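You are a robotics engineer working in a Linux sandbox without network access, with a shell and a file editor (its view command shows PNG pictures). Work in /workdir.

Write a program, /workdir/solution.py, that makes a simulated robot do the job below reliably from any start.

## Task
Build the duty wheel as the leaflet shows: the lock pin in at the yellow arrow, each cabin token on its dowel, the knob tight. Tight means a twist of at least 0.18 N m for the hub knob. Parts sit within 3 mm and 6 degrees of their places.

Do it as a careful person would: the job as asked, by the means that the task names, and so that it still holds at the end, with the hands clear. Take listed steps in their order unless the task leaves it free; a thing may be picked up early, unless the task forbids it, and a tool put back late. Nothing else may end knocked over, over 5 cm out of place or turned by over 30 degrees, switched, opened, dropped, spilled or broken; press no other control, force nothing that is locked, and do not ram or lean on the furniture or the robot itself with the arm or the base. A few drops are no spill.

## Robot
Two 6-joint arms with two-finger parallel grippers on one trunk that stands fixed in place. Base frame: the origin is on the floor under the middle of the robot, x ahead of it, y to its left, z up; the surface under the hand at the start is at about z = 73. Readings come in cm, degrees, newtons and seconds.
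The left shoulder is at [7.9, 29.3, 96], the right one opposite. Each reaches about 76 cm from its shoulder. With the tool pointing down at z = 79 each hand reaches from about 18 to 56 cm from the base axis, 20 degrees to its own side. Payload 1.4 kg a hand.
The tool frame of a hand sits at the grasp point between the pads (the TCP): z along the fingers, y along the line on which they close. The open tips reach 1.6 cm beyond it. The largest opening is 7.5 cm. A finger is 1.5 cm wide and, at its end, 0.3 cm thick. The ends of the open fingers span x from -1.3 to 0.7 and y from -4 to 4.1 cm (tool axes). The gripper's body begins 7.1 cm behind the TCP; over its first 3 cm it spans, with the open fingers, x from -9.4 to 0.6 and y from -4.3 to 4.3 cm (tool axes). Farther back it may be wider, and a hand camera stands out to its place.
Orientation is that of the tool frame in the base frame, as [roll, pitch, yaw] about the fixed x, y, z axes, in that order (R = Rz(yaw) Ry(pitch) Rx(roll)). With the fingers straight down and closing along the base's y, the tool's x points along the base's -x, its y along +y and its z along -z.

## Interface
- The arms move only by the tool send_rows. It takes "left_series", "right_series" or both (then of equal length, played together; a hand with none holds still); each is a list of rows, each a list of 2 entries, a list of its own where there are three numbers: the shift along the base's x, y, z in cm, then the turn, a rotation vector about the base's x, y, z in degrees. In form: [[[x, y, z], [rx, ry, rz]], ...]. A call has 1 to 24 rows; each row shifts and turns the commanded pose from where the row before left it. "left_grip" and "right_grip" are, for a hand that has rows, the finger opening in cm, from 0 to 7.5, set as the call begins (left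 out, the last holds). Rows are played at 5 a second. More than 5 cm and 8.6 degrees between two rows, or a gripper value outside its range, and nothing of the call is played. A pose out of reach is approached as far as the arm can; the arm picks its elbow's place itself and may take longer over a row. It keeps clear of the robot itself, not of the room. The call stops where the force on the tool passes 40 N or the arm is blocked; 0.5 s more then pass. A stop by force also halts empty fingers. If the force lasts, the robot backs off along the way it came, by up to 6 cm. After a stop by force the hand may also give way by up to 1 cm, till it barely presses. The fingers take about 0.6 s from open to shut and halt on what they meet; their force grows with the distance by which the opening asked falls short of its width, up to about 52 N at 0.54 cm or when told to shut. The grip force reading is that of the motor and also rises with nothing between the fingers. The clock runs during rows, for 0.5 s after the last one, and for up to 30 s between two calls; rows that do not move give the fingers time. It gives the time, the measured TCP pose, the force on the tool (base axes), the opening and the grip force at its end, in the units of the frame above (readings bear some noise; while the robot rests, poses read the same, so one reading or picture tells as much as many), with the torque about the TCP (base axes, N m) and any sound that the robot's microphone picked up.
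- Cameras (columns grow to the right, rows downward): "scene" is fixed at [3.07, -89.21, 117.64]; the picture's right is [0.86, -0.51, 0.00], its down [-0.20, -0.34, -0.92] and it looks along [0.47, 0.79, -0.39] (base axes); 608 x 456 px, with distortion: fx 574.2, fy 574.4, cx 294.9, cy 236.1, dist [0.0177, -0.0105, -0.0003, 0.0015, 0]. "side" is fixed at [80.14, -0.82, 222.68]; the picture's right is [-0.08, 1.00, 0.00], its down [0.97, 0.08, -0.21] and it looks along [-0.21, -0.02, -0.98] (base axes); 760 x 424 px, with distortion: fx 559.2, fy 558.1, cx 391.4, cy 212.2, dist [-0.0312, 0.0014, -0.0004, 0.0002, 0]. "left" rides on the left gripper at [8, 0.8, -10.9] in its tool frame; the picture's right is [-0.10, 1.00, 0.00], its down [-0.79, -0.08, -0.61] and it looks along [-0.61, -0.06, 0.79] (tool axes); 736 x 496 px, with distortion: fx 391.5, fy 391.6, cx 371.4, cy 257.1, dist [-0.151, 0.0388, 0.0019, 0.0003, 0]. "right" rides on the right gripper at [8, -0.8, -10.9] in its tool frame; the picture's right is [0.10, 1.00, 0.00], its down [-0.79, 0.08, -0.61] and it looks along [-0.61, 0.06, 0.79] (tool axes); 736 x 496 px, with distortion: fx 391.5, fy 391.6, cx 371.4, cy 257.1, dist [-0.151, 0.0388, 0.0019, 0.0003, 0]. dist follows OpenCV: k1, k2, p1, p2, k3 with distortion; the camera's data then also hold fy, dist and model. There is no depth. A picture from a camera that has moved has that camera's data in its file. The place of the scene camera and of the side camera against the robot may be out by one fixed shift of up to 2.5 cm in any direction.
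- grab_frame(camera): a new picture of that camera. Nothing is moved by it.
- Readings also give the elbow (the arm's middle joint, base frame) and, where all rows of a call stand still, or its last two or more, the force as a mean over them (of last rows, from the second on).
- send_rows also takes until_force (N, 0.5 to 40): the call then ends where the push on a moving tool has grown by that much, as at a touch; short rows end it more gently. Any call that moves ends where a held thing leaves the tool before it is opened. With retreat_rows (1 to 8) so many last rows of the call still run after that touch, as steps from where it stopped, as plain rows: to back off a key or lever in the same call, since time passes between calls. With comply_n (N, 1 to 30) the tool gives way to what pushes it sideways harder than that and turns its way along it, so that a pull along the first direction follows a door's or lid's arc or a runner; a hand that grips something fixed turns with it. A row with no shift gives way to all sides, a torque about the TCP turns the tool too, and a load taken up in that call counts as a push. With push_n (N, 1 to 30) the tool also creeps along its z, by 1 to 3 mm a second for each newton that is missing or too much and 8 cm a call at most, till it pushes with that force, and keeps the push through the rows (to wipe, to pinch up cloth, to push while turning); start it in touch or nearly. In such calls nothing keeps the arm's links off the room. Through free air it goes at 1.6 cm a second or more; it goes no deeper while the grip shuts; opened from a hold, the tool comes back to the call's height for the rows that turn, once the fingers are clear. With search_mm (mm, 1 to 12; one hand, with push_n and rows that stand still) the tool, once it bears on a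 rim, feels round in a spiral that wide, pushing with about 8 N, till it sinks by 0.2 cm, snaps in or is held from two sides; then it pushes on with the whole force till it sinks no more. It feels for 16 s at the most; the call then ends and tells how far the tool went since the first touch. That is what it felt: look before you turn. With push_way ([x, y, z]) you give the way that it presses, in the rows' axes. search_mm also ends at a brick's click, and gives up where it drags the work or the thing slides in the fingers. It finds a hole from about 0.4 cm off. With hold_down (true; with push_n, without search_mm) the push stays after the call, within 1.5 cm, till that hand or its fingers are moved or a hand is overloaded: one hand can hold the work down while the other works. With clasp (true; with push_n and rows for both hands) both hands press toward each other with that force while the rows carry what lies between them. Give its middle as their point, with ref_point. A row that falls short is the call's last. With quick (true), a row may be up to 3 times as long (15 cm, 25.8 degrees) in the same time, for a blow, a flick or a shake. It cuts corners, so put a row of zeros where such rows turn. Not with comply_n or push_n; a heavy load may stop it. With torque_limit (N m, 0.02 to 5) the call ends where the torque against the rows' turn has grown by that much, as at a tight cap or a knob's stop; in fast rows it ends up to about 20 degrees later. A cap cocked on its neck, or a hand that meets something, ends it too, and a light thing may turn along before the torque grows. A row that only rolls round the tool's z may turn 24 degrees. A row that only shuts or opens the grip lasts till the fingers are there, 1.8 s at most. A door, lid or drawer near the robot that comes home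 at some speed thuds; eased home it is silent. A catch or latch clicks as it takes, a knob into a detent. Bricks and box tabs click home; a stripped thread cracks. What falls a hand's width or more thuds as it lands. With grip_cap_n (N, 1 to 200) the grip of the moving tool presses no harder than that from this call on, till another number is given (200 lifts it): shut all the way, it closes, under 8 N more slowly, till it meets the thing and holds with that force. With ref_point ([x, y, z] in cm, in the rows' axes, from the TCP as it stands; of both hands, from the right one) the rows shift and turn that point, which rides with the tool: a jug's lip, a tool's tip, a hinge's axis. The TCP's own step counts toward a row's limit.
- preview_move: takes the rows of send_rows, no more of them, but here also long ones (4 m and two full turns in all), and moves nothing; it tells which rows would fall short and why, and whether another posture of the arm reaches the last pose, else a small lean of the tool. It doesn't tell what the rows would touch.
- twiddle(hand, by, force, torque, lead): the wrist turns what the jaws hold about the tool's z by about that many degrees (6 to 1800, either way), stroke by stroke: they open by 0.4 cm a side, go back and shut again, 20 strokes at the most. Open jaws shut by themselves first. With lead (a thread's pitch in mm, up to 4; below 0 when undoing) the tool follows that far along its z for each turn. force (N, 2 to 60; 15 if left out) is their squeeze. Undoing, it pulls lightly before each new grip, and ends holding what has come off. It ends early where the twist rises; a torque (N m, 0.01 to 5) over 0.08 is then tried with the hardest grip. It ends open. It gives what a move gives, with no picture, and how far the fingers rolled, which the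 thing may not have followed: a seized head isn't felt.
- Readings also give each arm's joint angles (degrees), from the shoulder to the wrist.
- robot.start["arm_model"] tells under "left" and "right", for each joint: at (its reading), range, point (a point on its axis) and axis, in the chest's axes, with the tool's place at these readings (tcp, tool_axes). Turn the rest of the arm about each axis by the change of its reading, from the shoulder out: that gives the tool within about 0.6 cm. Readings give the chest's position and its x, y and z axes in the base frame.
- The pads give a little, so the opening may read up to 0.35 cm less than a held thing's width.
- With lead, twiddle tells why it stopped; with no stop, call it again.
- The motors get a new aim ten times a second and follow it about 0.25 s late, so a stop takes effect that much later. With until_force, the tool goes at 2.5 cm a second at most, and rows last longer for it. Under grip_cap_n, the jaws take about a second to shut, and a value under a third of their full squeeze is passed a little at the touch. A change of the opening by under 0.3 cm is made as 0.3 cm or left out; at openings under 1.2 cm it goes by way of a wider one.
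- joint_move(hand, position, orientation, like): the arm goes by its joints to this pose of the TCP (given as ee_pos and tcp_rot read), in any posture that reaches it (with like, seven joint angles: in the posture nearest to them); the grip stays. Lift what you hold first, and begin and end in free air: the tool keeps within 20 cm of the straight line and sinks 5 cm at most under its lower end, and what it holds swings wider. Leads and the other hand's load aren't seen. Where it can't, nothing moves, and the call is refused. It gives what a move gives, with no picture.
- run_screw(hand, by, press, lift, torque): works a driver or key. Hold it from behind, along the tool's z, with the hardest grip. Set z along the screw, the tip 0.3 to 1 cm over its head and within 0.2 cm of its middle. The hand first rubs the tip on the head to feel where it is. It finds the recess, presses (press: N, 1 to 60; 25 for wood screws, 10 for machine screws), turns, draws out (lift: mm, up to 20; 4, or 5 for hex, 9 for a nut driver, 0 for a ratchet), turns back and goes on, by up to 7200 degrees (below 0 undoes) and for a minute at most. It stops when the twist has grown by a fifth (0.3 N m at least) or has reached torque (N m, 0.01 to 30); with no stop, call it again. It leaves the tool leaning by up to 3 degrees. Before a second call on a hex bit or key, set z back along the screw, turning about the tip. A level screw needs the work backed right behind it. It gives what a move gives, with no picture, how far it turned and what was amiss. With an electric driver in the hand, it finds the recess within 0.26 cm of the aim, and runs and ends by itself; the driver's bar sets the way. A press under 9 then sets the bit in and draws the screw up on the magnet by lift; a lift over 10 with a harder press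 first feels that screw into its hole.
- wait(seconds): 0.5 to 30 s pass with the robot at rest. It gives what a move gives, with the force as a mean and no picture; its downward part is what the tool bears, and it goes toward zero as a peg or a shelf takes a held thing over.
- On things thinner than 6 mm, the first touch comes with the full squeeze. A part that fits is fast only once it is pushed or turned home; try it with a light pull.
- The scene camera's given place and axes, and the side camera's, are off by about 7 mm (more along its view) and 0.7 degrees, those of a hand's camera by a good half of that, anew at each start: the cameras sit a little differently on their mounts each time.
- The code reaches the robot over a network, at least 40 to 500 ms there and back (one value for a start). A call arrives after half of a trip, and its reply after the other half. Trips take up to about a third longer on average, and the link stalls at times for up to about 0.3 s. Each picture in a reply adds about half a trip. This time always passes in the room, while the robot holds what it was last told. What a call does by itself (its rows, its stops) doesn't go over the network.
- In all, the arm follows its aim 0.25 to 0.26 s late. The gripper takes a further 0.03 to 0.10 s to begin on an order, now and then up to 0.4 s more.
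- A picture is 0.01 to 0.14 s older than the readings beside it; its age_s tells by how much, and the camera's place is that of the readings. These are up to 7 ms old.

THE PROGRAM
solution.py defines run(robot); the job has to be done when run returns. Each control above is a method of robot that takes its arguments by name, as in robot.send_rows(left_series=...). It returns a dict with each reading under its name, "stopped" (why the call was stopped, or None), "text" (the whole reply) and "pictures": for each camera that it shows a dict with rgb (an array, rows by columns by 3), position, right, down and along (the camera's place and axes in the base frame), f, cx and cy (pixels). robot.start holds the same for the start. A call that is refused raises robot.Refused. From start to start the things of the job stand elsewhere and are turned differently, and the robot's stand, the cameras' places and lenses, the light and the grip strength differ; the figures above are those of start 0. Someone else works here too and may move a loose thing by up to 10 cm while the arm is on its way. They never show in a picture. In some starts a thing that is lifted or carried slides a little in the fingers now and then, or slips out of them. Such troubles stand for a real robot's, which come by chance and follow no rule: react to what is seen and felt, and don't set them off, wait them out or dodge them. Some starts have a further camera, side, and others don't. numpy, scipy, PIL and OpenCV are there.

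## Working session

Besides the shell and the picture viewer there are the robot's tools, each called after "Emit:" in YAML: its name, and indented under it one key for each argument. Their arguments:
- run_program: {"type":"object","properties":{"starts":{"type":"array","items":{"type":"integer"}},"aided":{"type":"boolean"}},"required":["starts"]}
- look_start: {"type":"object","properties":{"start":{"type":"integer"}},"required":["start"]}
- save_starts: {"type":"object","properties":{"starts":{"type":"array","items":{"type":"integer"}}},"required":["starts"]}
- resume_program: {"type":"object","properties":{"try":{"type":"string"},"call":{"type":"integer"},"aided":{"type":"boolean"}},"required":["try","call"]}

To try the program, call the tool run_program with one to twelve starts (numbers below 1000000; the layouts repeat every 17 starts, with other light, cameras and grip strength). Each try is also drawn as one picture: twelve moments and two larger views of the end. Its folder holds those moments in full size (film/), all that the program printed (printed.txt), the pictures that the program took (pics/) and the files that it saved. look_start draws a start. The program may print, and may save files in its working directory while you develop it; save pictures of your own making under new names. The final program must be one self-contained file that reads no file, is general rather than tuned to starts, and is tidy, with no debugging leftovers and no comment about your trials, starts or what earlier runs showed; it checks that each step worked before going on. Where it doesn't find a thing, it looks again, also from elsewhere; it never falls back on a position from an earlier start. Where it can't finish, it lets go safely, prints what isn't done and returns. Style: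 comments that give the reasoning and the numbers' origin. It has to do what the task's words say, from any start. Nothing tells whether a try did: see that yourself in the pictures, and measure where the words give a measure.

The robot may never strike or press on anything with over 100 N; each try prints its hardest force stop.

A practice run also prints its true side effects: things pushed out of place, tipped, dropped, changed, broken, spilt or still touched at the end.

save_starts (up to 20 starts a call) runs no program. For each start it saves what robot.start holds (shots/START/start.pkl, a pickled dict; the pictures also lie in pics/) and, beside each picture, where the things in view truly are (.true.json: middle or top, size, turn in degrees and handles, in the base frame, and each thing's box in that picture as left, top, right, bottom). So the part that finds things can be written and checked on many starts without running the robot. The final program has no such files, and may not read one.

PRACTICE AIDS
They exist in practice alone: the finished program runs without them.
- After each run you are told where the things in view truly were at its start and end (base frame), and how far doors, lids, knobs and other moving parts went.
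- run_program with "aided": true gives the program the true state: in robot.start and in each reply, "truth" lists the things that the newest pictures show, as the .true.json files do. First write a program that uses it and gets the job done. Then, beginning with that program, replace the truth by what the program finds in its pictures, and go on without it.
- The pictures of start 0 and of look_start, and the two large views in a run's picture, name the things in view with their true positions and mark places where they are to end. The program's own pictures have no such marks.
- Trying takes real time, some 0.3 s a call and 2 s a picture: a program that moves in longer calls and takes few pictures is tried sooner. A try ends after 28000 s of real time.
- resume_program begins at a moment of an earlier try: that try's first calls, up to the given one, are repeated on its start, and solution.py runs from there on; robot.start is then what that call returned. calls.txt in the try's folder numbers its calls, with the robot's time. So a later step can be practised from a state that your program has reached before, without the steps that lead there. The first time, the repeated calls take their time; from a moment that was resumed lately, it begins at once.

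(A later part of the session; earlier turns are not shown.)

View /workdir/w/a.png

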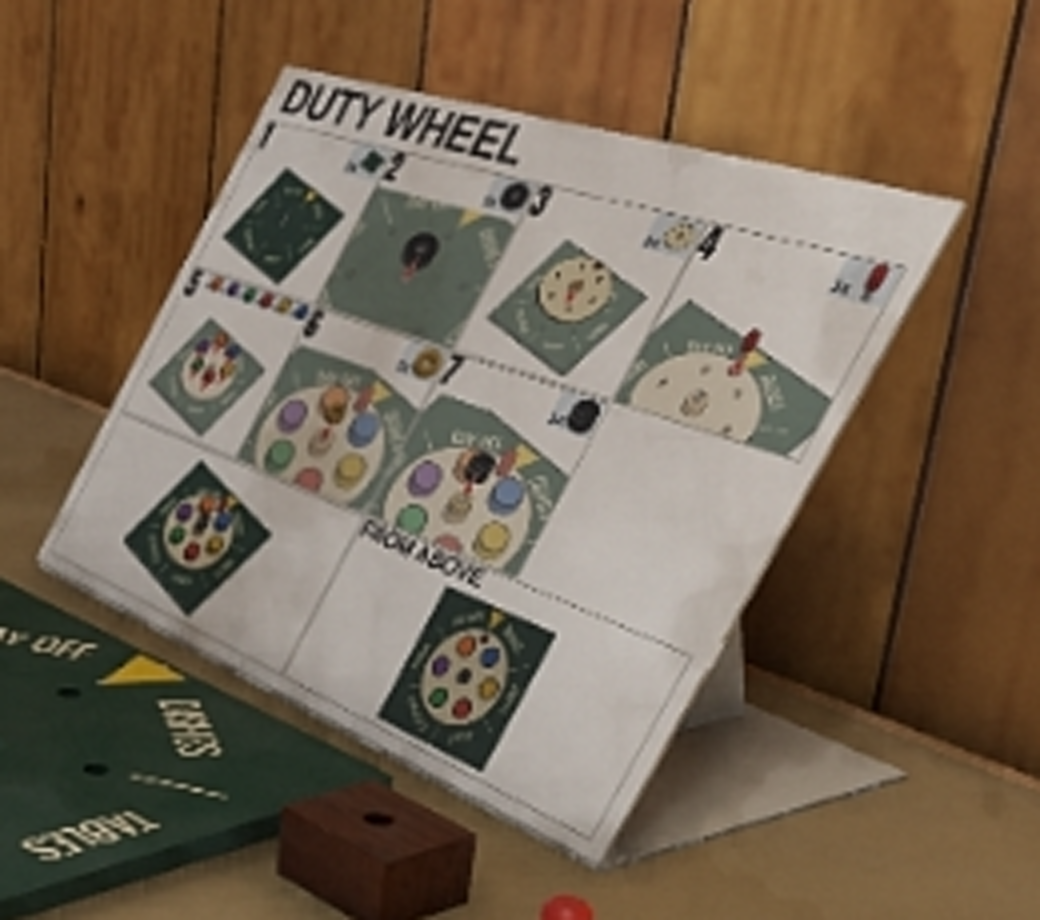

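View /workdir/w/b.png

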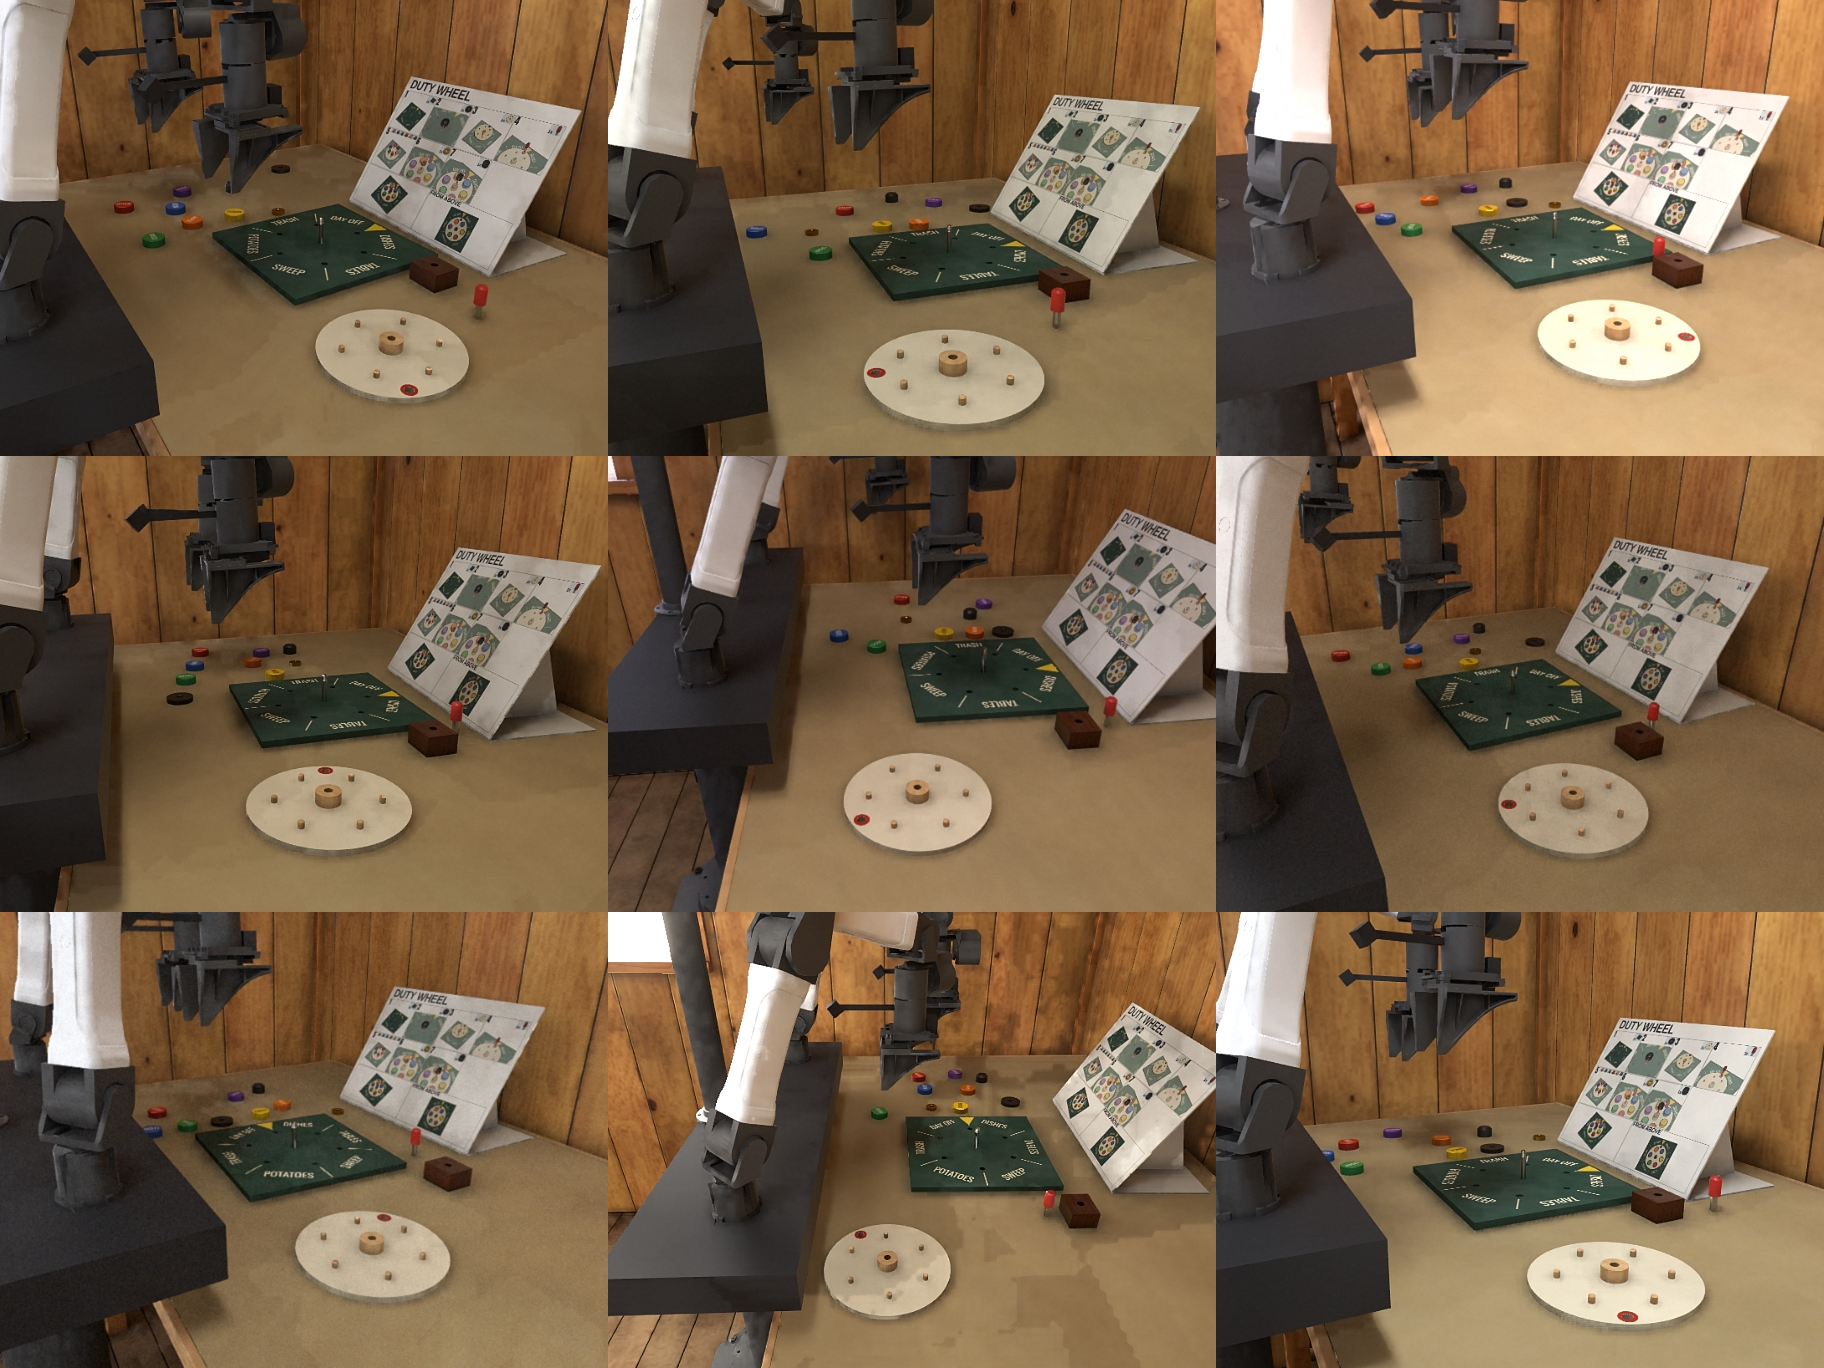

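View /workdir/w/c.png

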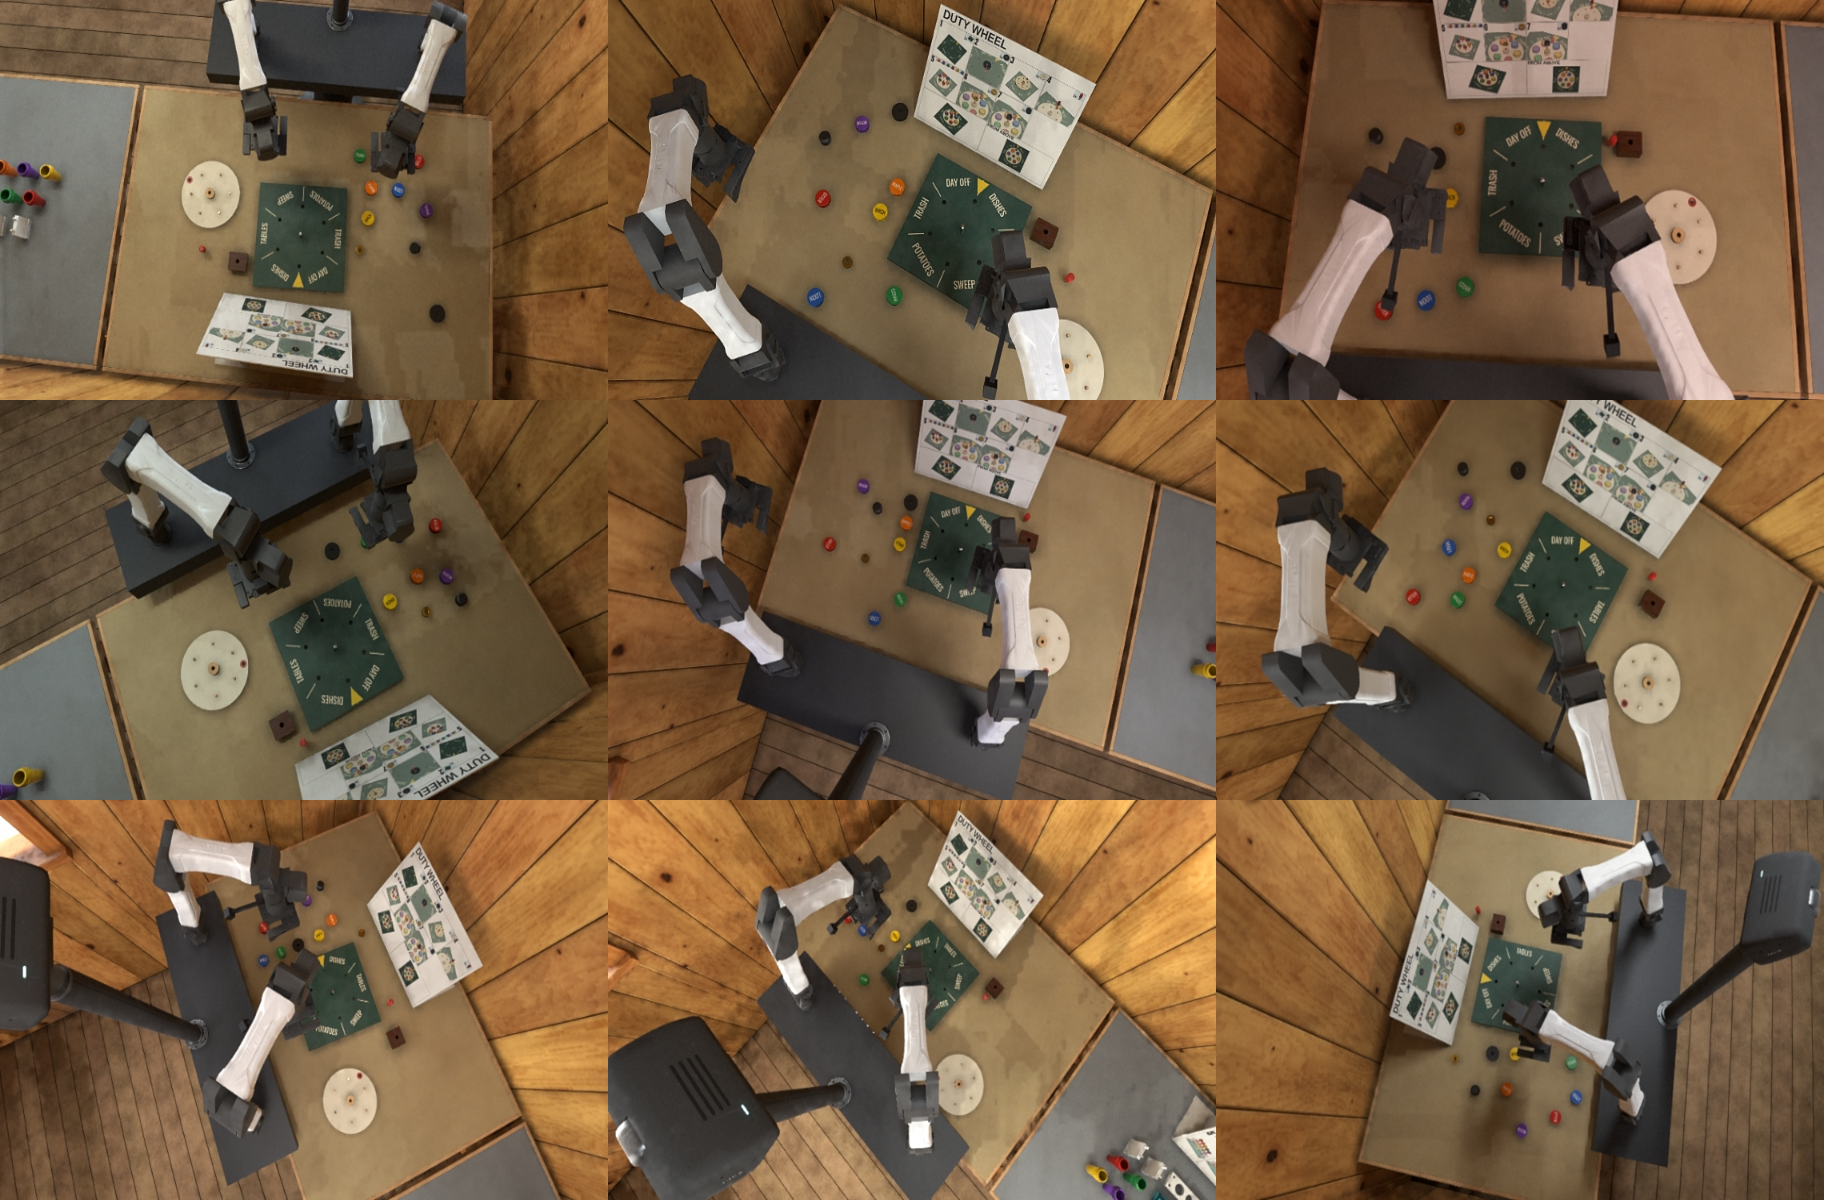

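```bash
cd /workdir; python3 -c "
import json,glob,numpy as np
names=None
for s in range(17):
    T={}
    for f in glob.glob(f'shots/{s}/pics/*.true.json'):
        for t in json.load(open(f))['things']: T[t['name']]=t
    print(s,' | '.join(f\"{n.split()[0][:4]}{n.split()[-1][0]} {t['centre'][0]:.0f},{t['centre'][1]:.0f}\"+(f\" y{t['yaw']:.0f}\" if n in('duty board','dowel disc') else '') for n,t in sorted(T.items())))
    print('     ',{n:(t['size'],t['foot_top_z']) for n,t in T.items() if n in ('duty board','lock pin','spacer ring','hub knob','brass collar','dowel disc')}, [k for t in T.values() for k in t if k not in ('name','centre','size','yaw','tilt','foot_top_z','box')])
"
python3 -c "
import cv2,numpy as np
ims=[cv2.resize(cv2.imread(f'/workdir/shots/{s%17}/pics/000_scene.png'),(608,456)) for s in range(9,18)]
cv2.imwrite('/workdir/w/b.png',np.vstack([np.hstack(ims[i*3:i*3+3]) for i in range(3)]))
ims=[cv2.resize(cv2.imread(f'/workdir/shots/{s%17}/pics/000_side.png'),(608,400)) for s in range(9,18)]
cv2.imwrite('/workdir/w/c.png',np.vstack([np.hstack(ims[i*3:i*3+3]) for i in range(3)]))
"
```

```text
0 bluet 42,24 | brasc 61,12 | dowed 49,-40 y155 | dutyb 58,-8 y-89 | greet 33,10 | hubk 59,30 | lockp 65,-40 | orant 42,15 | pinh 68,-28 | purpt 47,34 | redt 33,31 | spacr 76,38 | yellt 51,14
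      {'duty board': ([30.0, 30.0, 6.4], [73.0, 79.5]), 'spacer ring': ([5.0, 5.0, 0.9], [73.0, 73.9]), 'brass collar': ([2.8, 2.8, 0.8], [73.0, 73.8]), 'dowel disc': ([20.0, 20.0, 2.4], [73.0, 75.4]), 'lock pin': ([1.8, 1.8, 5.5], [73.0, 78.5]), 'hub knob': ([3.4, 3.4, 2.2], [73.0, 75.2])} []
1 bluet 22,31 | brasc 32,27 | dowed 37,-34 y74 | dutyb 53,3 y-91 | greet 31,12 | hubk 57,49 | lockp 55,-27 | orant 55,24 | pinh 62,-18 | purpt 65,41 | redt 43,41 | spacr 74,33 | yellt 47,25
      {'duty board': ([30.0, 30.0, 6.4], [73.0, 79.5]), 'spacer ring': ([5.0, 5.0, 0.9], [73.0, 73.9]), 'brass collar': ([2.8, 2.8, 0.8], [73.0, 73.8]), 'dowel disc': ([20.0, 20.0, 2.4], [73.0, 75.4]), 'lock pin': ([1.8, 1.8, 5.5], [73.0, 78.5]), 'hub knob': ([3.4, 3.4, 2.2], [73.0, 75.2])} []
2 bluet 27,21 | brasc 65,16 | dowed 43,-40 y-119 | dutyb 52,-6 y-90 | greet 30,12 | hubk 62,37 | lockp 62,-23 | orant 39,31 | pinh 62,-28 | purpt 52,37 | redt 25,31 | spacr 58,21 | yellt 49,17
      {'duty board': ([30.0, 30.0, 6.4], [73.0, 79.5]), 'spacer ring': ([5.0, 5.0, 0.9], [73.0, 73.9]), 'brass collar': ([2.8, 2.8, 0.8], [73.0, 73.8]), 'dowel disc': ([20.0, 20.0, 2.4], [73.0, 75.4]), 'lock pin': ([1.8, 1.8, 5.5], [73.0, 78.5]), 'hub knob': ([3.4, 3.4, 2.2], [73.0, 75.2])} []
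3 bluet 33,37 | brasc 56,34 | dowed 41,-30 y-17 | dutyb 53,4 y-91 | greet 30,27 | hubk 58,45 | lockp 69,-14 | orant 46,36 | pinh 62,-18 | purpt 51,44 | redt 36,50 | spacr 28,16 | yellt 49,25
      {'duty board': ([30.0, 30.0, 6.4], [73.0, 79.5]), 'spacer ring': ([5.0, 5.0, 0.9], [73.0, 73.9]), 'brass collar': ([2.8, 2.8, 0.8], [73.0, 73.8]), 'dowel disc': ([20.0, 20.0, 2.4], [73.0, 75.4]), 'lock pin': ([1.8, 1.8, 5.5], [73.0, 78.5]), 'hub knob': ([3.4, 3.4, 2.2], [73.0, 75.2])} []
4 bluet 25,11 | brasc 41,20 | dowed 35,-45 y116 | dutyb 52,-11 y-90 | greet 33,4 | hubk 57,21 | lockp 69,-30 | orant 56,9 | pinh 62,-33 | purpt 62,28 | redt 42,33 | spacr 62,10 | yellt 49,10
      {'duty board': ([30.0, 30.0, 6.4], [73.0, 79.5]), 'spacer ring': ([5.0, 5.0, 0.9], [73.0, 73.9]), 'brass collar': ([2.8, 2.8, 0.8], [73.0, 73.8]), 'dowel disc': ([20.0, 20.0, 2.4], [73.0, 75.4]), 'lock pin': ([1.8, 1.8, 5.5], [73.0, 78.5]), 'hub knob': ([3.4, 3.4, 2.2], [73.0, 75.2])} []
5 bluet 42,43 | brasc 56,36 | dowed 44,-27 y68 | dutyb 52,8 y-90 | greet 32,33 | hubk 63,52 | lockp 68,-14 | orant 39,33 | pinh 62,-18 | purpt 56,46 | redt 26,45 | spacr 72,36 | yellt 51,28
      {'duty board': ([30.0, 30.0, 6.4], [73.0, 79.5]), 'spacer ring': ([5.0, 5.0, 0.9], [73.0, 73.9]), 'brass collar': ([2.8, 2.8, 0.8], [73.0, 73.8]), 'dowel disc': ([20.0, 20.0, 2.4], [73.0, 75.4]), 'lock pin': ([1.8, 1.8, 5.5], [73.0, 78.5]), 'hub knob': ([3.4, 3.4, 2.2], [73.0, 75.2])} []
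6 bluet 25,17 | brasc 67,11 | dowed 38,-39 y-50 | dutyb 46,-5 y-3 | greet 33,17 | hubk 58,35 | lockp 65,-17 | orant 57,20 | purpt 50,32 | redt 29,29 | spacr 40,17 | yellt 50,17
      {'duty board': ([30.0, 30.0, 6.4], [73.0, 79.5]), 'spacer ring': ([5.0, 5.0, 0.9], [73.0, 73.9]), 'brass collar': ([2.8, 2.8, 0.8], [73.0, 73.8]), 'dowel disc': ([20.0, 20.0, 2.4], [73.0, 75.4]), 'lock pin': ([1.8, 1.8, 5.5], [73.0, 78.5]), 'hub knob': ([3.4, 3.4, 2.2], [73.0, 75.2])} []
7 bluet 39,38 | brasc 40,27 | dowed 28,-30 y31 | dutyb 48,5 y-1 | greet 26,24 | hubk 56,45 | lockp 57,-17 | orant 51,37 | pinh 62,-18 | purpt 49,49 | redt 38,47 | spacr 61,30 | yellt 47,26
      {'duty board': ([30.0, 30.0, 6.4], [73.0, 79.5]), 'spacer ring': ([5.0, 5.0, 0.9], [73.0, 73.9]), 'brass collar': ([2.8, 2.8, 0.8], [73.0, 73.8]), 'dowel disc': ([20.0, 20.0, 2.4], [73.0, 75.4]), 'lock pin': ([1.8, 1.8, 5.5], [73.0, 78.5]), 'hub knob': ([3.4, 3.4, 2.2], [73.0, 75.2])} []
8 bluet 23,29 | brasc 69,25 | dowed 44,-38 y153 | dutyb 51,-2 y-91 | greet 26,18 | hubk 59,33 | lockp 71,-26 | orant 48,31 | pinh 62,-23 | purpt 40,42 | redt 29,36 | spacr 56,21 | yellt 47,20
      {'duty board': ([30.0, 30.0, 6.4], [73.0, 79.5]), 'spacer ring': ([5.0, 5.0, 0.9], [73.0, 73.9]), 'brass collar': ([2.8, 2.8, 0.8], [73.0, 73.8]), 'dowel disc': ([20.0, 20.0, 2.4], [73.0, 75.4]), 'lock pin': ([1.8, 1.8, 5.5], [73.0, 78.5]), 'hub knob': ([3.4, 3.4, 2.2], [73.0, 75.2])} []
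9 bluet 31,24 | brasc 67,19 | dowed 36,-35 y102 | dutyb 52,-2 y-88 | greet 24,5 | hubk 65,27 | lockp 60,-26 | orant 43,30 | pinh 56,-25 | purpt 56,40 | redt 21,39 | spacr 56,26 | yellt 46,22
      {'duty board': ([30.0, 30.0, 6.4], [73.0, 79.5]), 'spacer ring': ([5.0, 5.0, 0.9], [73.0, 73.9]), 'brass collar': ([2.8, 2.8, 0.8], [73.0, 73.8]), 'dowel disc': ([20.0, 20.0, 2.4], [73.0, 75.4]), 'lock pin': ([1.8, 1.8, 5.5], [73.5, 79.1]), 'hub knob': ([3.4, 3.4, 2.2], [73.0, 75.2])} []
10 bluet 40,33 | brasc 47,41 | dowed 41,-27 y34 | dutyb 52,4 y-90 | greet 27,18 | hubk 65,39 | lockp 60,-30 | orant 56,34 | pinh 62,-18 | purpt 53,43 | redt 30,44 | spacr 30,30 | yellt 53,26
      {'duty board': ([30.0, 30.0, 6.4], [73.0, 79.5]), 'spacer ring': ([5.0, 5.0, 0.9], [73.0, 73.9]), 'brass collar': ([2.8, 2.8, 0.8], [73.0, 73.8]), 'dowel disc': ([20.0, 20.0, 2.4], [73.0, 75.4]), 'lock pin': ([1.8, 1.8, 5.5], [73.0, 78.5]), 'hub knob': ([3.4, 3.4, 2.2], [73.0, 75.2])} []
11 bluet 43,23 | brasc 34,9 | dowed 52,-45 y-162 | dutyb 58,-6 y-90 | greet 36,16 | hubk 47,31 | lockp 76,-15 | orant 58,20 | pinh 68,-28 | purpt 60,43 | redt 28,32 | spacr 33,2 | yellt 51,15
      {'duty board': ([30.0, 30.0, 6.4], [73.0, 79.5]), 'spacer ring': ([5.0, 5.0, 0.9], [73.0, 73.9]), 'brass collar': ([2.8, 2.8, 0.8], [73.0, 73.8]), 'dowel disc': ([20.0, 20.0, 2.4], [73.0, 75.4]), 'lock pin': ([1.8, 1.8, 5.5], [73.0, 78.5]), 'hub knob': ([3.4, 3.4, 2.2], [73.0, 75.2])} []
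12 bluet 33,20 | brasc 60,20 | dowed 42,-33 y-24 | dutyb 49,-0 y-4 | greet 36,31 | hubk 56,39 | lockp 61,-26 | orant 51,31 | pinh 61,-26 | purpt 47,45 | redt 26,37 | spacr 63,28 | yellt 52,20
      {'duty board': ([30.0, 30.0, 6.4], [73.0, 79.5]), 'spacer ring': ([5.0, 5.0, 0.9], [73.0, 73.9]), 'brass collar': ([2.8, 2.8, 0.8], [73.0, 73.8]), 'dowel disc': ([20.0, 20.0, 2.4], [73.0, 75.4]), 'lock pin': ([1.8, 1.8, 5.5], [73.6, 79.1]), 'hub knob': ([3.4, 3.4, 2.2], [73.0, 75.2])} []
13 bluet 32,17 | brasc 22,3 | dowed 49,-45 y17 | dutyb 52,-5 y-92 | greet 39,18 | hubk 63,34 | lockp 74,-34 | orant 51,26 | pinh 62,-28 | purpt 38,28 | redt 44,44 | spacr 59,24 | yellt 51,14
      {'duty board': ([30.0, 30.0, 6.4], [73.0, 79.5]), 'spacer ring': ([5.0, 5.0, 0.9], [73.0, 73.9]), 'brass collar': ([2.8, 2.8, 0.8], [73.0, 73.8]), 'dowel disc': ([20.0, 20.0, 2.4], [73.0, 75.4]), 'lock pin': ([1.8, 1.8, 5.5], [73.0, 78.5]), 'hub knob': ([3.4, 3.4, 2.2], [73.0, 75.2])} []
14 bluet 38,27 | brasc 24,8 | dowed 48,-36 y-20 | dutyb 52,-6 y-90 | greet 32,14 | hubk 62,17 | lockp 68,-24 | orant 46,24 | pinh 62,-28 | purpt 55,32 | redt 45,36 | spacr 65,30 | yellt 52,15
      {'duty board': ([30.0, 30.0, 6.4], [73.0, 79.5]), 'spacer ring': ([5.0, 5.0, 0.9], [73.0, 73.9]), 'brass collar': ([2.8, 2.8, 0.8], [73.0, 73.8]), 'dowel disc': ([20.0, 20.0, 2.4], [73.0, 75.4]), 'lock pin': ([1.8, 1.8, 5.5], [73.0, 78.5]), 'hub knob': ([3.4, 3.4, 2.2], [73.0, 75.2])} []
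15 bluet 32,9 | brasc 42,17 | dowed 42,-43 y62 | dutyb 51,-11 y-94 | greet 46,10 | hubk 57,22 | lockp 70,-16 | orant 55,15 | pinh 62,-33 | purpt 53,38 | redt 36,25 | spacr 24,6 | yellt 63,12
      {'duty board': ([30.0, 30.0, 6.4], [73.0, 79.5]), 'spacer ring': ([5.0, 5.0, 0.9], [73.0, 73.9]), 'brass collar': ([2.8, 2.8, 0.8], [73.0, 73.8]), 'dowel disc': ([20.0, 20.0, 2.4], [73.0, 75.4]), 'lock pin': ([1.8, 1.8, 5.5], [73.0, 78.5]), 'hub knob': ([3.4, 3.4, 2.2], [73.0, 75.2])} []
16 bluet 52,26 | brasc 33,16 | dowed 45,-51 y-166 | dutyb 38,-16 y98 | greet 33,10 | hubk 69,30 | lockp 65,-21 | orant 41,11 | pinh 62,-33 | purpt 56,37 | redt 26,25 | spacr 64,0 | yellt 54,8
      {'duty board': ([30.0, 30.0, 6.4], [73.0, 79.5]), 'spacer ring': ([5.0, 5.0, 0.9], [73.0, 73.9]), 'brass collar': ([2.8, 2.8, 0.8], [73.0, 73.8]), 'dowel disc': ([20.0, 20.0, 2.4], [73.0, 75.4]), 'lock pin': ([1.8, 1.8, 5.5], [73.0, 78.5]), 'hub knob': ([3.4, 3.4, 2.2], [73.0, 75.2])} []
```

View /workdir/w/b.png

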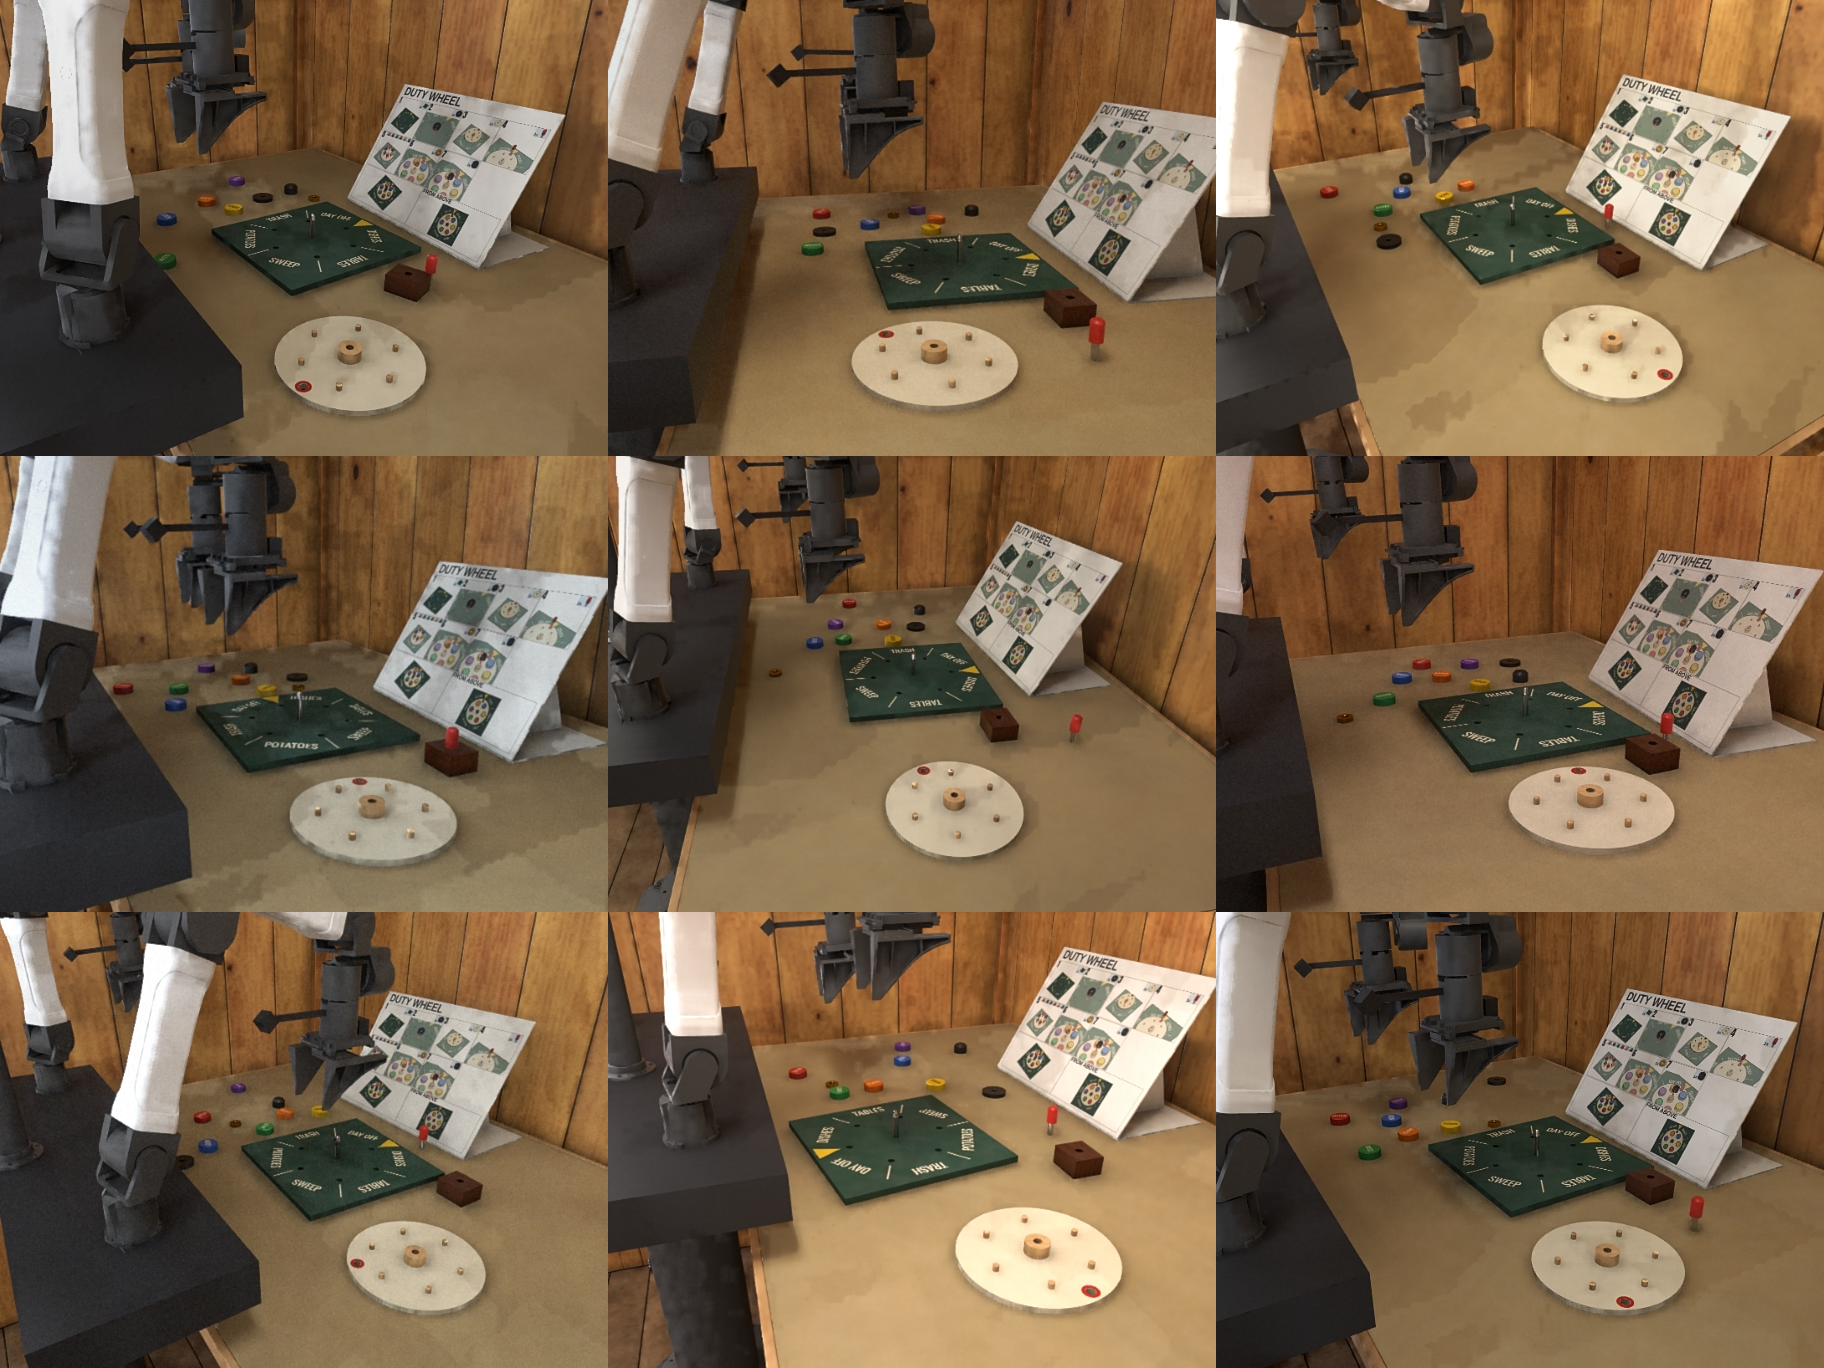

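```bash
cd /workdir; cat > w/kin0.py <<'E'
import pickle,numpy as np
from scipy.spatial.transform import Rotation as Rot
np.set_printoptions(precision=3,suppress=True,linewidth=150)
def zero_cfg(m, q0):
    idx=[0,1,3,4,5,6]
    at=np.array(m['at'])[idx]; P=np.array(m['point'])[idx]; A=np.array(m['axis'])[idx]; A/=np.linalg.norm(A,axis=1)[:,None]
    R=np.eye(3);t=np.zeros(3);outP=[];outA=[]
    for i in range(6):
        outP.append(R@P[i]+t);outA.append(R@A[i])
        Ri=Rot.from_rotvec(A[i]*np.radians(q0[i]-at[i])).as_matrix()
        t=R@(P[i]-Ri@P[i])+t;R=R@Ri
    return np.array(outP),np.array(outA),R@m['tcp']+t,R@np.array(m['tool_axes']).T
for s in (0,1,5):
  d=pickle.load(open(f'shots/{s}/start.pkl','rb'))
  for h in ('left','right'):
    P,A,t,R=zero_cfg(d['arm_model'][h],[0,0,90,90,90,0])
    print(s,h);print(np.hstack([P,A]));print(t,R.ravel())
E
python3 w/kin0.py | head -52
python3 -c "
import cv2,numpy as np
ims=[]
for s,(x,y) in ((9,(370,235)),(12,(410,255))):
    im=cv2.imread(f'/workdir/shots/{s}/pics/000_scene.png'); ims.append(cv2.resize(im[y:y+80,x:x+90],None,fx=5,fy=5,interpolation=cv2.INTER_CUBIC))
cv2.imwrite('/workdir/w/a.png',np.hstack(ims))"; grep -o '{"name": "\(lock pin\|pin holder\)[^}]*}' shots/9/pics/000_scene.true.json shots/12/pics/000_scene.true.json shots/2/pics/000_scene.true.json
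```

```text
0 left
[[ 6.    30.    -4.09   0.     0.    -1.   ]
 [ 8.    29.998  0.    -0.     1.     0.   ]
 [ 7.994 30.    26.398 -0.     1.    -0.   ]
 [32.496 29.995 32.402 -0.     1.    -0.   ]
 [36.448 29.998 24.999  1.     0.     0.   ]
 [32.5   30.003 21.469 -0.    -0.     1.   ]]
[28.097 30.005  8.366] [-1. -0.  0. -0.  1.  0. -0.  0. -1.]
0 right
[[  6.    -30.     -4.09    0.      0.      1.   ]
 [  8.002 -30.001   0.      0.      1.      0.   ]
 [  7.999 -29.996  26.4     0.      1.     -0.   ]
 [ 32.5   -30.002  32.402   0.      1.     -0.   ]
 [ 36.452 -30.004  24.996  -1.      0.     -0.   ]
 [ 32.496 -30.003  21.471   0.     -0.     -1.   ]]
[ 28.097 -29.997   8.369] [-1.  0.  0.  0.  1. -0. -0. -0. -1.]
1 left
[[ 6.    30.    -4.09   0.     0.    -1.   ]
 [ 8.002 29.997  0.     0.     1.     0.   ]
 [ 7.996 29.994 26.399  0.     1.    -0.   ]
 [32.497 29.998 32.397  0.     1.     0.   ]
 [36.447 30.001 24.999  1.    -0.     0.   ]
 [32.498 29.996 21.474 -0.    -0.     1.   ]]
[28.1   29.996  8.367] [-1.  0.  0.  0.  1.  0. -0.  0. -1.]
1 right
[[  6.    -30.     -4.09    0.      0.      1.   ]
 [  7.995 -29.997   0.      0.      1.      0.   ]
 [  7.997 -29.992  26.401   0.      1.      0.   ]
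 [ 32.499 -29.992  32.4     0.      1.      0.   ]
 [ 36.453 -29.997  24.999  -1.      0.      0.   ]
 [ 32.497 -30.002  21.468  -0.     -0.     -1.   ]]
[ 28.093 -29.996   8.373] [-1. -0. -0. -0.  1. -0.  0. -0. -1.]
5 left
[[ 6.    30.    -4.09   0.     0.    -1.   ]
 [ 8.001 29.996 -0.     0.     1.     0.   ]
 [ 8.001 29.991 26.396  0.     1.    -0.   ]
 [32.504 29.998 32.4    0.     1.     0.   ]
 [36.45  29.996 24.997  1.    -0.    -0.   ]
 [32.5   29.994 21.47   0.    -0.     1.   ]]
[28.098 30.003  8.367] [-1.  0. -0. -0.  1.  0.  0.  0. -1.]
5 right
[[  6.    -30.     -4.09    0.      0.      1.   ]
 [  8.001 -29.992   0.     -0.      1.      0.   ]
 [  8.002 -29.997  26.398  -0.      1.     -0.   ]
 [ 32.506 -29.997  32.4    -0.      1.     -0.   ]
 [ 36.448 -30.004  24.998  -1.      0.      0.   ]
 [ 32.496 -30.003  21.468  -0.      0.     -1.   ]]
[ 28.097 -30.001   8.371] [-1. -0. -0. -0.  1.  0.  0. -0. -1.]
shots/9/pics/000_scene.true.json:{"name": "lock pin", "centre": [59.5, -26.4, 76.3], "size": [1.8, 1.8, 5.5], "yaw": -15.0, "tilt": 3, "foot_top_z": [73.5, 79.1], "box": [425, 254, 438, 285]}
shots/9/pics/000_scene.true.json:{"name": "pin holder", "centre": [55.7, -25.1, 74.6], "size": [6.0, 5.0, 3.2], "yaw": -69.0, "tilt": 0, "foot_top_z": [73.0, 76.2], "box": [383, 264, 431, 302]}
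shots/12/pics/000_scene.true.json:{"name": "lock pin", "centre": [60.8, -25.8, 76.3], "size": [1.8, 1.8, 5.5], "yaw": -94.0, "tilt": 0, "foot_top_z": [73.6, 79.1], "box": [445, 270, 459, 293]}
shots/12/pics/000_scene.true.json:{"name": "pin holder", "centre": [60.8, -25.8, 74.6], "size": [6.0, 5.0, 3.2], "yaw": -94.0, "tilt": 0, "foot_top_z": [73.0, 76.2], "box": [424, 283, 479, 321]}
shots/2/pics/000_scene.true.json:{"name": "lock pin", "centre": [62.4, -23.4, 75.7], "size": [1.8, 1.8, 5.5], "yaw": -3.0, "tilt": 0, "foot_top_z": [73.0, 78.5], "box": [437, 237, 450, 256]}
shots/2/pics/000_scene.true.json:{"name": "pin holder", "centre": [62.5, -28.0, 74.6], "size": [6.0, 5.0, 3.2], "yaw": -90.0, "tilt": 0, "foot_top_z": [73.0, 76.2], "box": [435, 252, 488, 289]}
```

View /workdir/w/a.png

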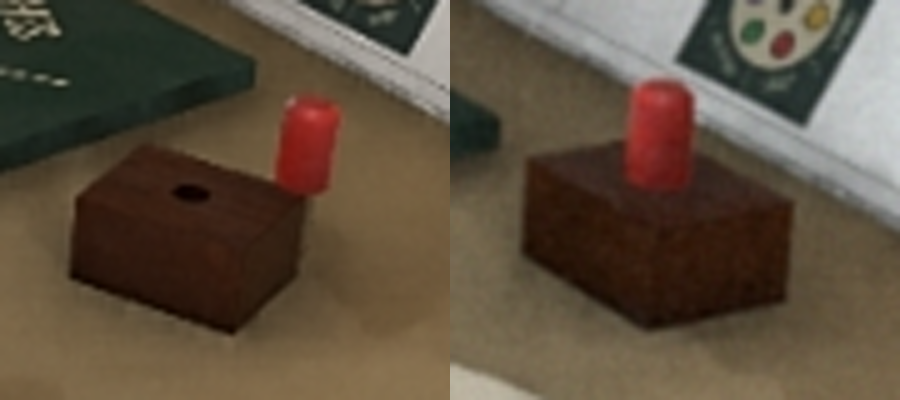

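```bash
cd /workdir; cat > solution.py <<'E'
import numpy as np, os, time, sys
from scipy.spatial.transform import Rotation as Rot
def RR(yaw,pitch,roll=0):
    return Rot.from_euler('ZYX',[yaw,-pitch,roll],degrees=True).as_matrix()@np.diag([-1.,1,-1])
def run(robot):
    print(os.getcwd(), os.listdir('.'), os.path.exists('/workdir/w/kin0.py'), sys.version, os.cpu_count())
    st=dict(robot.start)
    print([k for k in st], [m for m in dir(robot) if not m.startswith('_')])
    def pose(h): return np.array(st[h+'_ee_pos']),Rot.from_euler('xyz',st[h+'_tcp_rot'],degrees=True).as_matrix()
    def go(h,p,R,**k):
        p0,R0=pose(h); d=np.array(p)-p0; w=Rot.from_matrix(R@R0.T).as_rotvec(degrees=True)
        n=int(max(np.linalg.norm(d)/3,np.linalg.norm(w)/7,1))+1
        t=time.time()
        r=robot.send_rows(**{h+'_series':[[list(d/n),list(w/n)]]*n},**k); st.update(r)
        print('--go',h,p,time.time()-t,list(r['pictures']),[k for k in r]); print(r['text'])
        return r
    def snap(c):
        t=time.time(); r=robot.grab_frame(camera=c); print('--snap',time.time()-t,list(r),r['text'])
    go('right',[55,-15,105],RR(15,60)); snap('right')
    go('right',[72,-16,103],RR(15,70)); snap('right')
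    go('right',[72,-4,103],RR(15,70)); snap('right')
    go('right',[68,-16,95],RR(15,55)); snap('right')
    print(robot.wait(seconds=1)['text'])
    print(robot.preview_move(right_series=[[[20,0,0],[0,0,0]]])['text'])
E
```

```text
(no output)
```

Emit:
run_program:
  starts: [0]
  aided: true

```text
start 0: the program ran to its end; ended at 11 s after 10 calls; force stops 0; side effects: none; picture: runs/002_start0/film.png
truly, at the start (base frame, cm): duty board middle [58.4, -7.9, 76.2], turned -89.0 degrees; spacer ring middle [76.3, 38.5, 73.4], turned 67.0 degrees; brass collar middle [60.7, 11.9, 73.4], turned -41.0 degrees; dowel disc middle [48.6, -40.0, 74.2], turned 155.0 degrees; lock pin middle [65.2, -39.7, 75.7], turned -122.0 degrees; blue cabin token middle [42.1, 24.1, 73.7], turned -107.0 degrees; yellow cabin token middle [51.4, 14.2, 73.7], turned 142.0 degrees; red cabin token middle [32.9, 30.6, 73.7], turned -29.0 degrees; green cabin token middle [32.8, 10.3, 73.7], turned 84.0 degrees; purple cabin token middle [47.4, 34.0, 73.7], turned 19.0 degrees; orange cabin token middle [42.3, 14.8, 73.7], turned -143.0 degrees; hub knob middle [58.6, 30.4, 74.1], turned -72.0 degrees; pin holder middle [67.5, -28.0, 74.6], turned -90.0 degrees
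truly, at the end (base frame, cm): duty board middle [58.4, -7.9, 76.2], turned -89.0 degrees; spacer ring middle [76.3, 38.5, 73.4], turned 67.0 degrees; brass collar middle [60.7, 11.9, 73.4], turned -41.0 degrees; dowel disc middle [48.6, -40.0, 74.2], turned 155.0 degrees; lock pin middle [65.2, -39.7, 75.7], turned -122.0 degrees; blue cabin token middle [42.1, 24.1, 73.7], turned -107.0 degrees; yellow cabin token middle [51.4, 14.2, 73.7], turned 142.0 degrees; red cabin token middle [32.9, 30.6, 73.7], turned -29.0 degrees; green cabin token middle [32.8, 10.3, 73.7], turned 84.0 degrees; purple cabin token middle [47.4, 34.0, 73.7], turned 19.0 degrees; orange cabin token middle [42.3, 14.8, 73.7], turned -143.0 degrees; hub knob middle [58.6, 30.4, 74.1], turned -72.0 degrees; pin holder middle [67.5, -28.0, 74.6], turned -90.0 degrees; leaflet middle [86.8, -11.3, 86.3], turned -92.0 degrees
w 5 (row 5: the arm is stretched; short by 0.8 cm and 0.0 degrees)
right joints allow a turn about the tool's z of: [20.0, -120.0]
chest position: [0.01, -0.02, 95.99]
chest axes: [[1.0, 0.0, 0.0], [0.0, 1.0, 0.0], [0.0, 0.0, 1.0]]
--snap 1.663877248764038 ['stopped', 'text', 'taken', 'truth', 'pictures'] taken
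--go right [68, -16, 95] 1.2745444774627686 [] ['stopped', 'text', 't', 'left_ee_pos', 'left_tcp_rot', 'left_ft_force', 'left_wrist_torque', 'left_grip_width', 'left_grasp_force', 'left_joint angles', 'left_elbow', 'right_ee_pos', 'right_tcp_rot', 'right_ft_force', 'right_wrist_torque', 'right_grip_width', 'right_grasp_force', 'right_joint angles', 'right_elbow', "right joints allow a turn about the tool's z of", 'chest position', 'chest axes', 'truth', 'pictures']
t: 8.6
left_ee_pos: [35.9, 17.38, 94.88]
left_tcp_rot: [179.5, 1.5, 179.5]
left_ft_force: [0.5, 0.2, 0.2]
left_wrist_torque: [0.02, 0.01, 0.0]
left_grip_width: 7.5
left_grasp_force: 0.1
left_joint angles: [20.7, 19.7, 0.0, 88.2, 70.9, 91.0, 20.2]
left_elbow: [16.2, 26.08, 120.9]
right_ee_pos: [68.42, -16.51, 90.92]
right_tcp_rot: [-178.9, 51.0, -167.4]
right_ft_force: [5.9, 0.8, 0.2]
right_wrist_torque: [0.05, -0.04, -0.07]
right_grip_width: 7.5
right_grasp_force: 0.0
right_joint angles: [12.5, 52.1, 0.0, 57.9, 18.9, 91.0, -0.1]
right_elbow: [28.31, -25.1, 112.2]
right joints allow a turn about the tool's z of: [120.0, -120.0]
chest position: [0.01, -0.02, 95.99]
chest axes: [[1.0, 0.0, 0.0], [0.0, 1.0, 0.0], [0.0, 0.0, 1.0]]
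--snap 1.232625961303711 ['stopped', 'text', 'taken', 'truth', 'pictures'] taken
t: 10.4
left_ee_pos: [35.9, 17.38, 94.88]
left_tcp_rot: [179.5, 1.5, 179.5]
left_ft_force: [0.1, 0.3, -0.2]
left_mean force: [0.04, -0.03, -0.09]
left_wrist_torque: [-0.01, 0.0, -0.04]
left_grip_width: 7.5
left_grasp_force: 0.0
left_joint angles: [20.7, 19.7, 0.0, 88.2, 70.9, 91.0, 20.2]
left_elbow: [16.2, 26.08, 120.9]
right_ee_pos: [68.38, -16.48, 91.12]
right_tcp_rot: [-179.0, 51.2, -167.2]
right_ft_force: [4.4, 1.1, -0.3]
right_mean force: [5.55, 1.58, -0.1]
right_wrist_torque: [0.0, -0.01, -0.08]
right_grip_width: 7.5
right_grasp_force: 0.2
right_joint angles: [12.4, 51.9, 0.0, 58.0, 18.9, 90.7, -0.3]
right_elbow: [28.19, -25.09, 112.3]
chest position: [0.01, -0.02, 95.99]
chest axes: [[1.0, 0.0, 0.0], [0.0, 1.0, 0.0], [0.0, 0.0, 1.0]]
right hand would fall short: row 1 (row 1: the arm is stretched; short by 15.8 cm and 0.0 degrees; no clear posture reaches the last pose from here)
```

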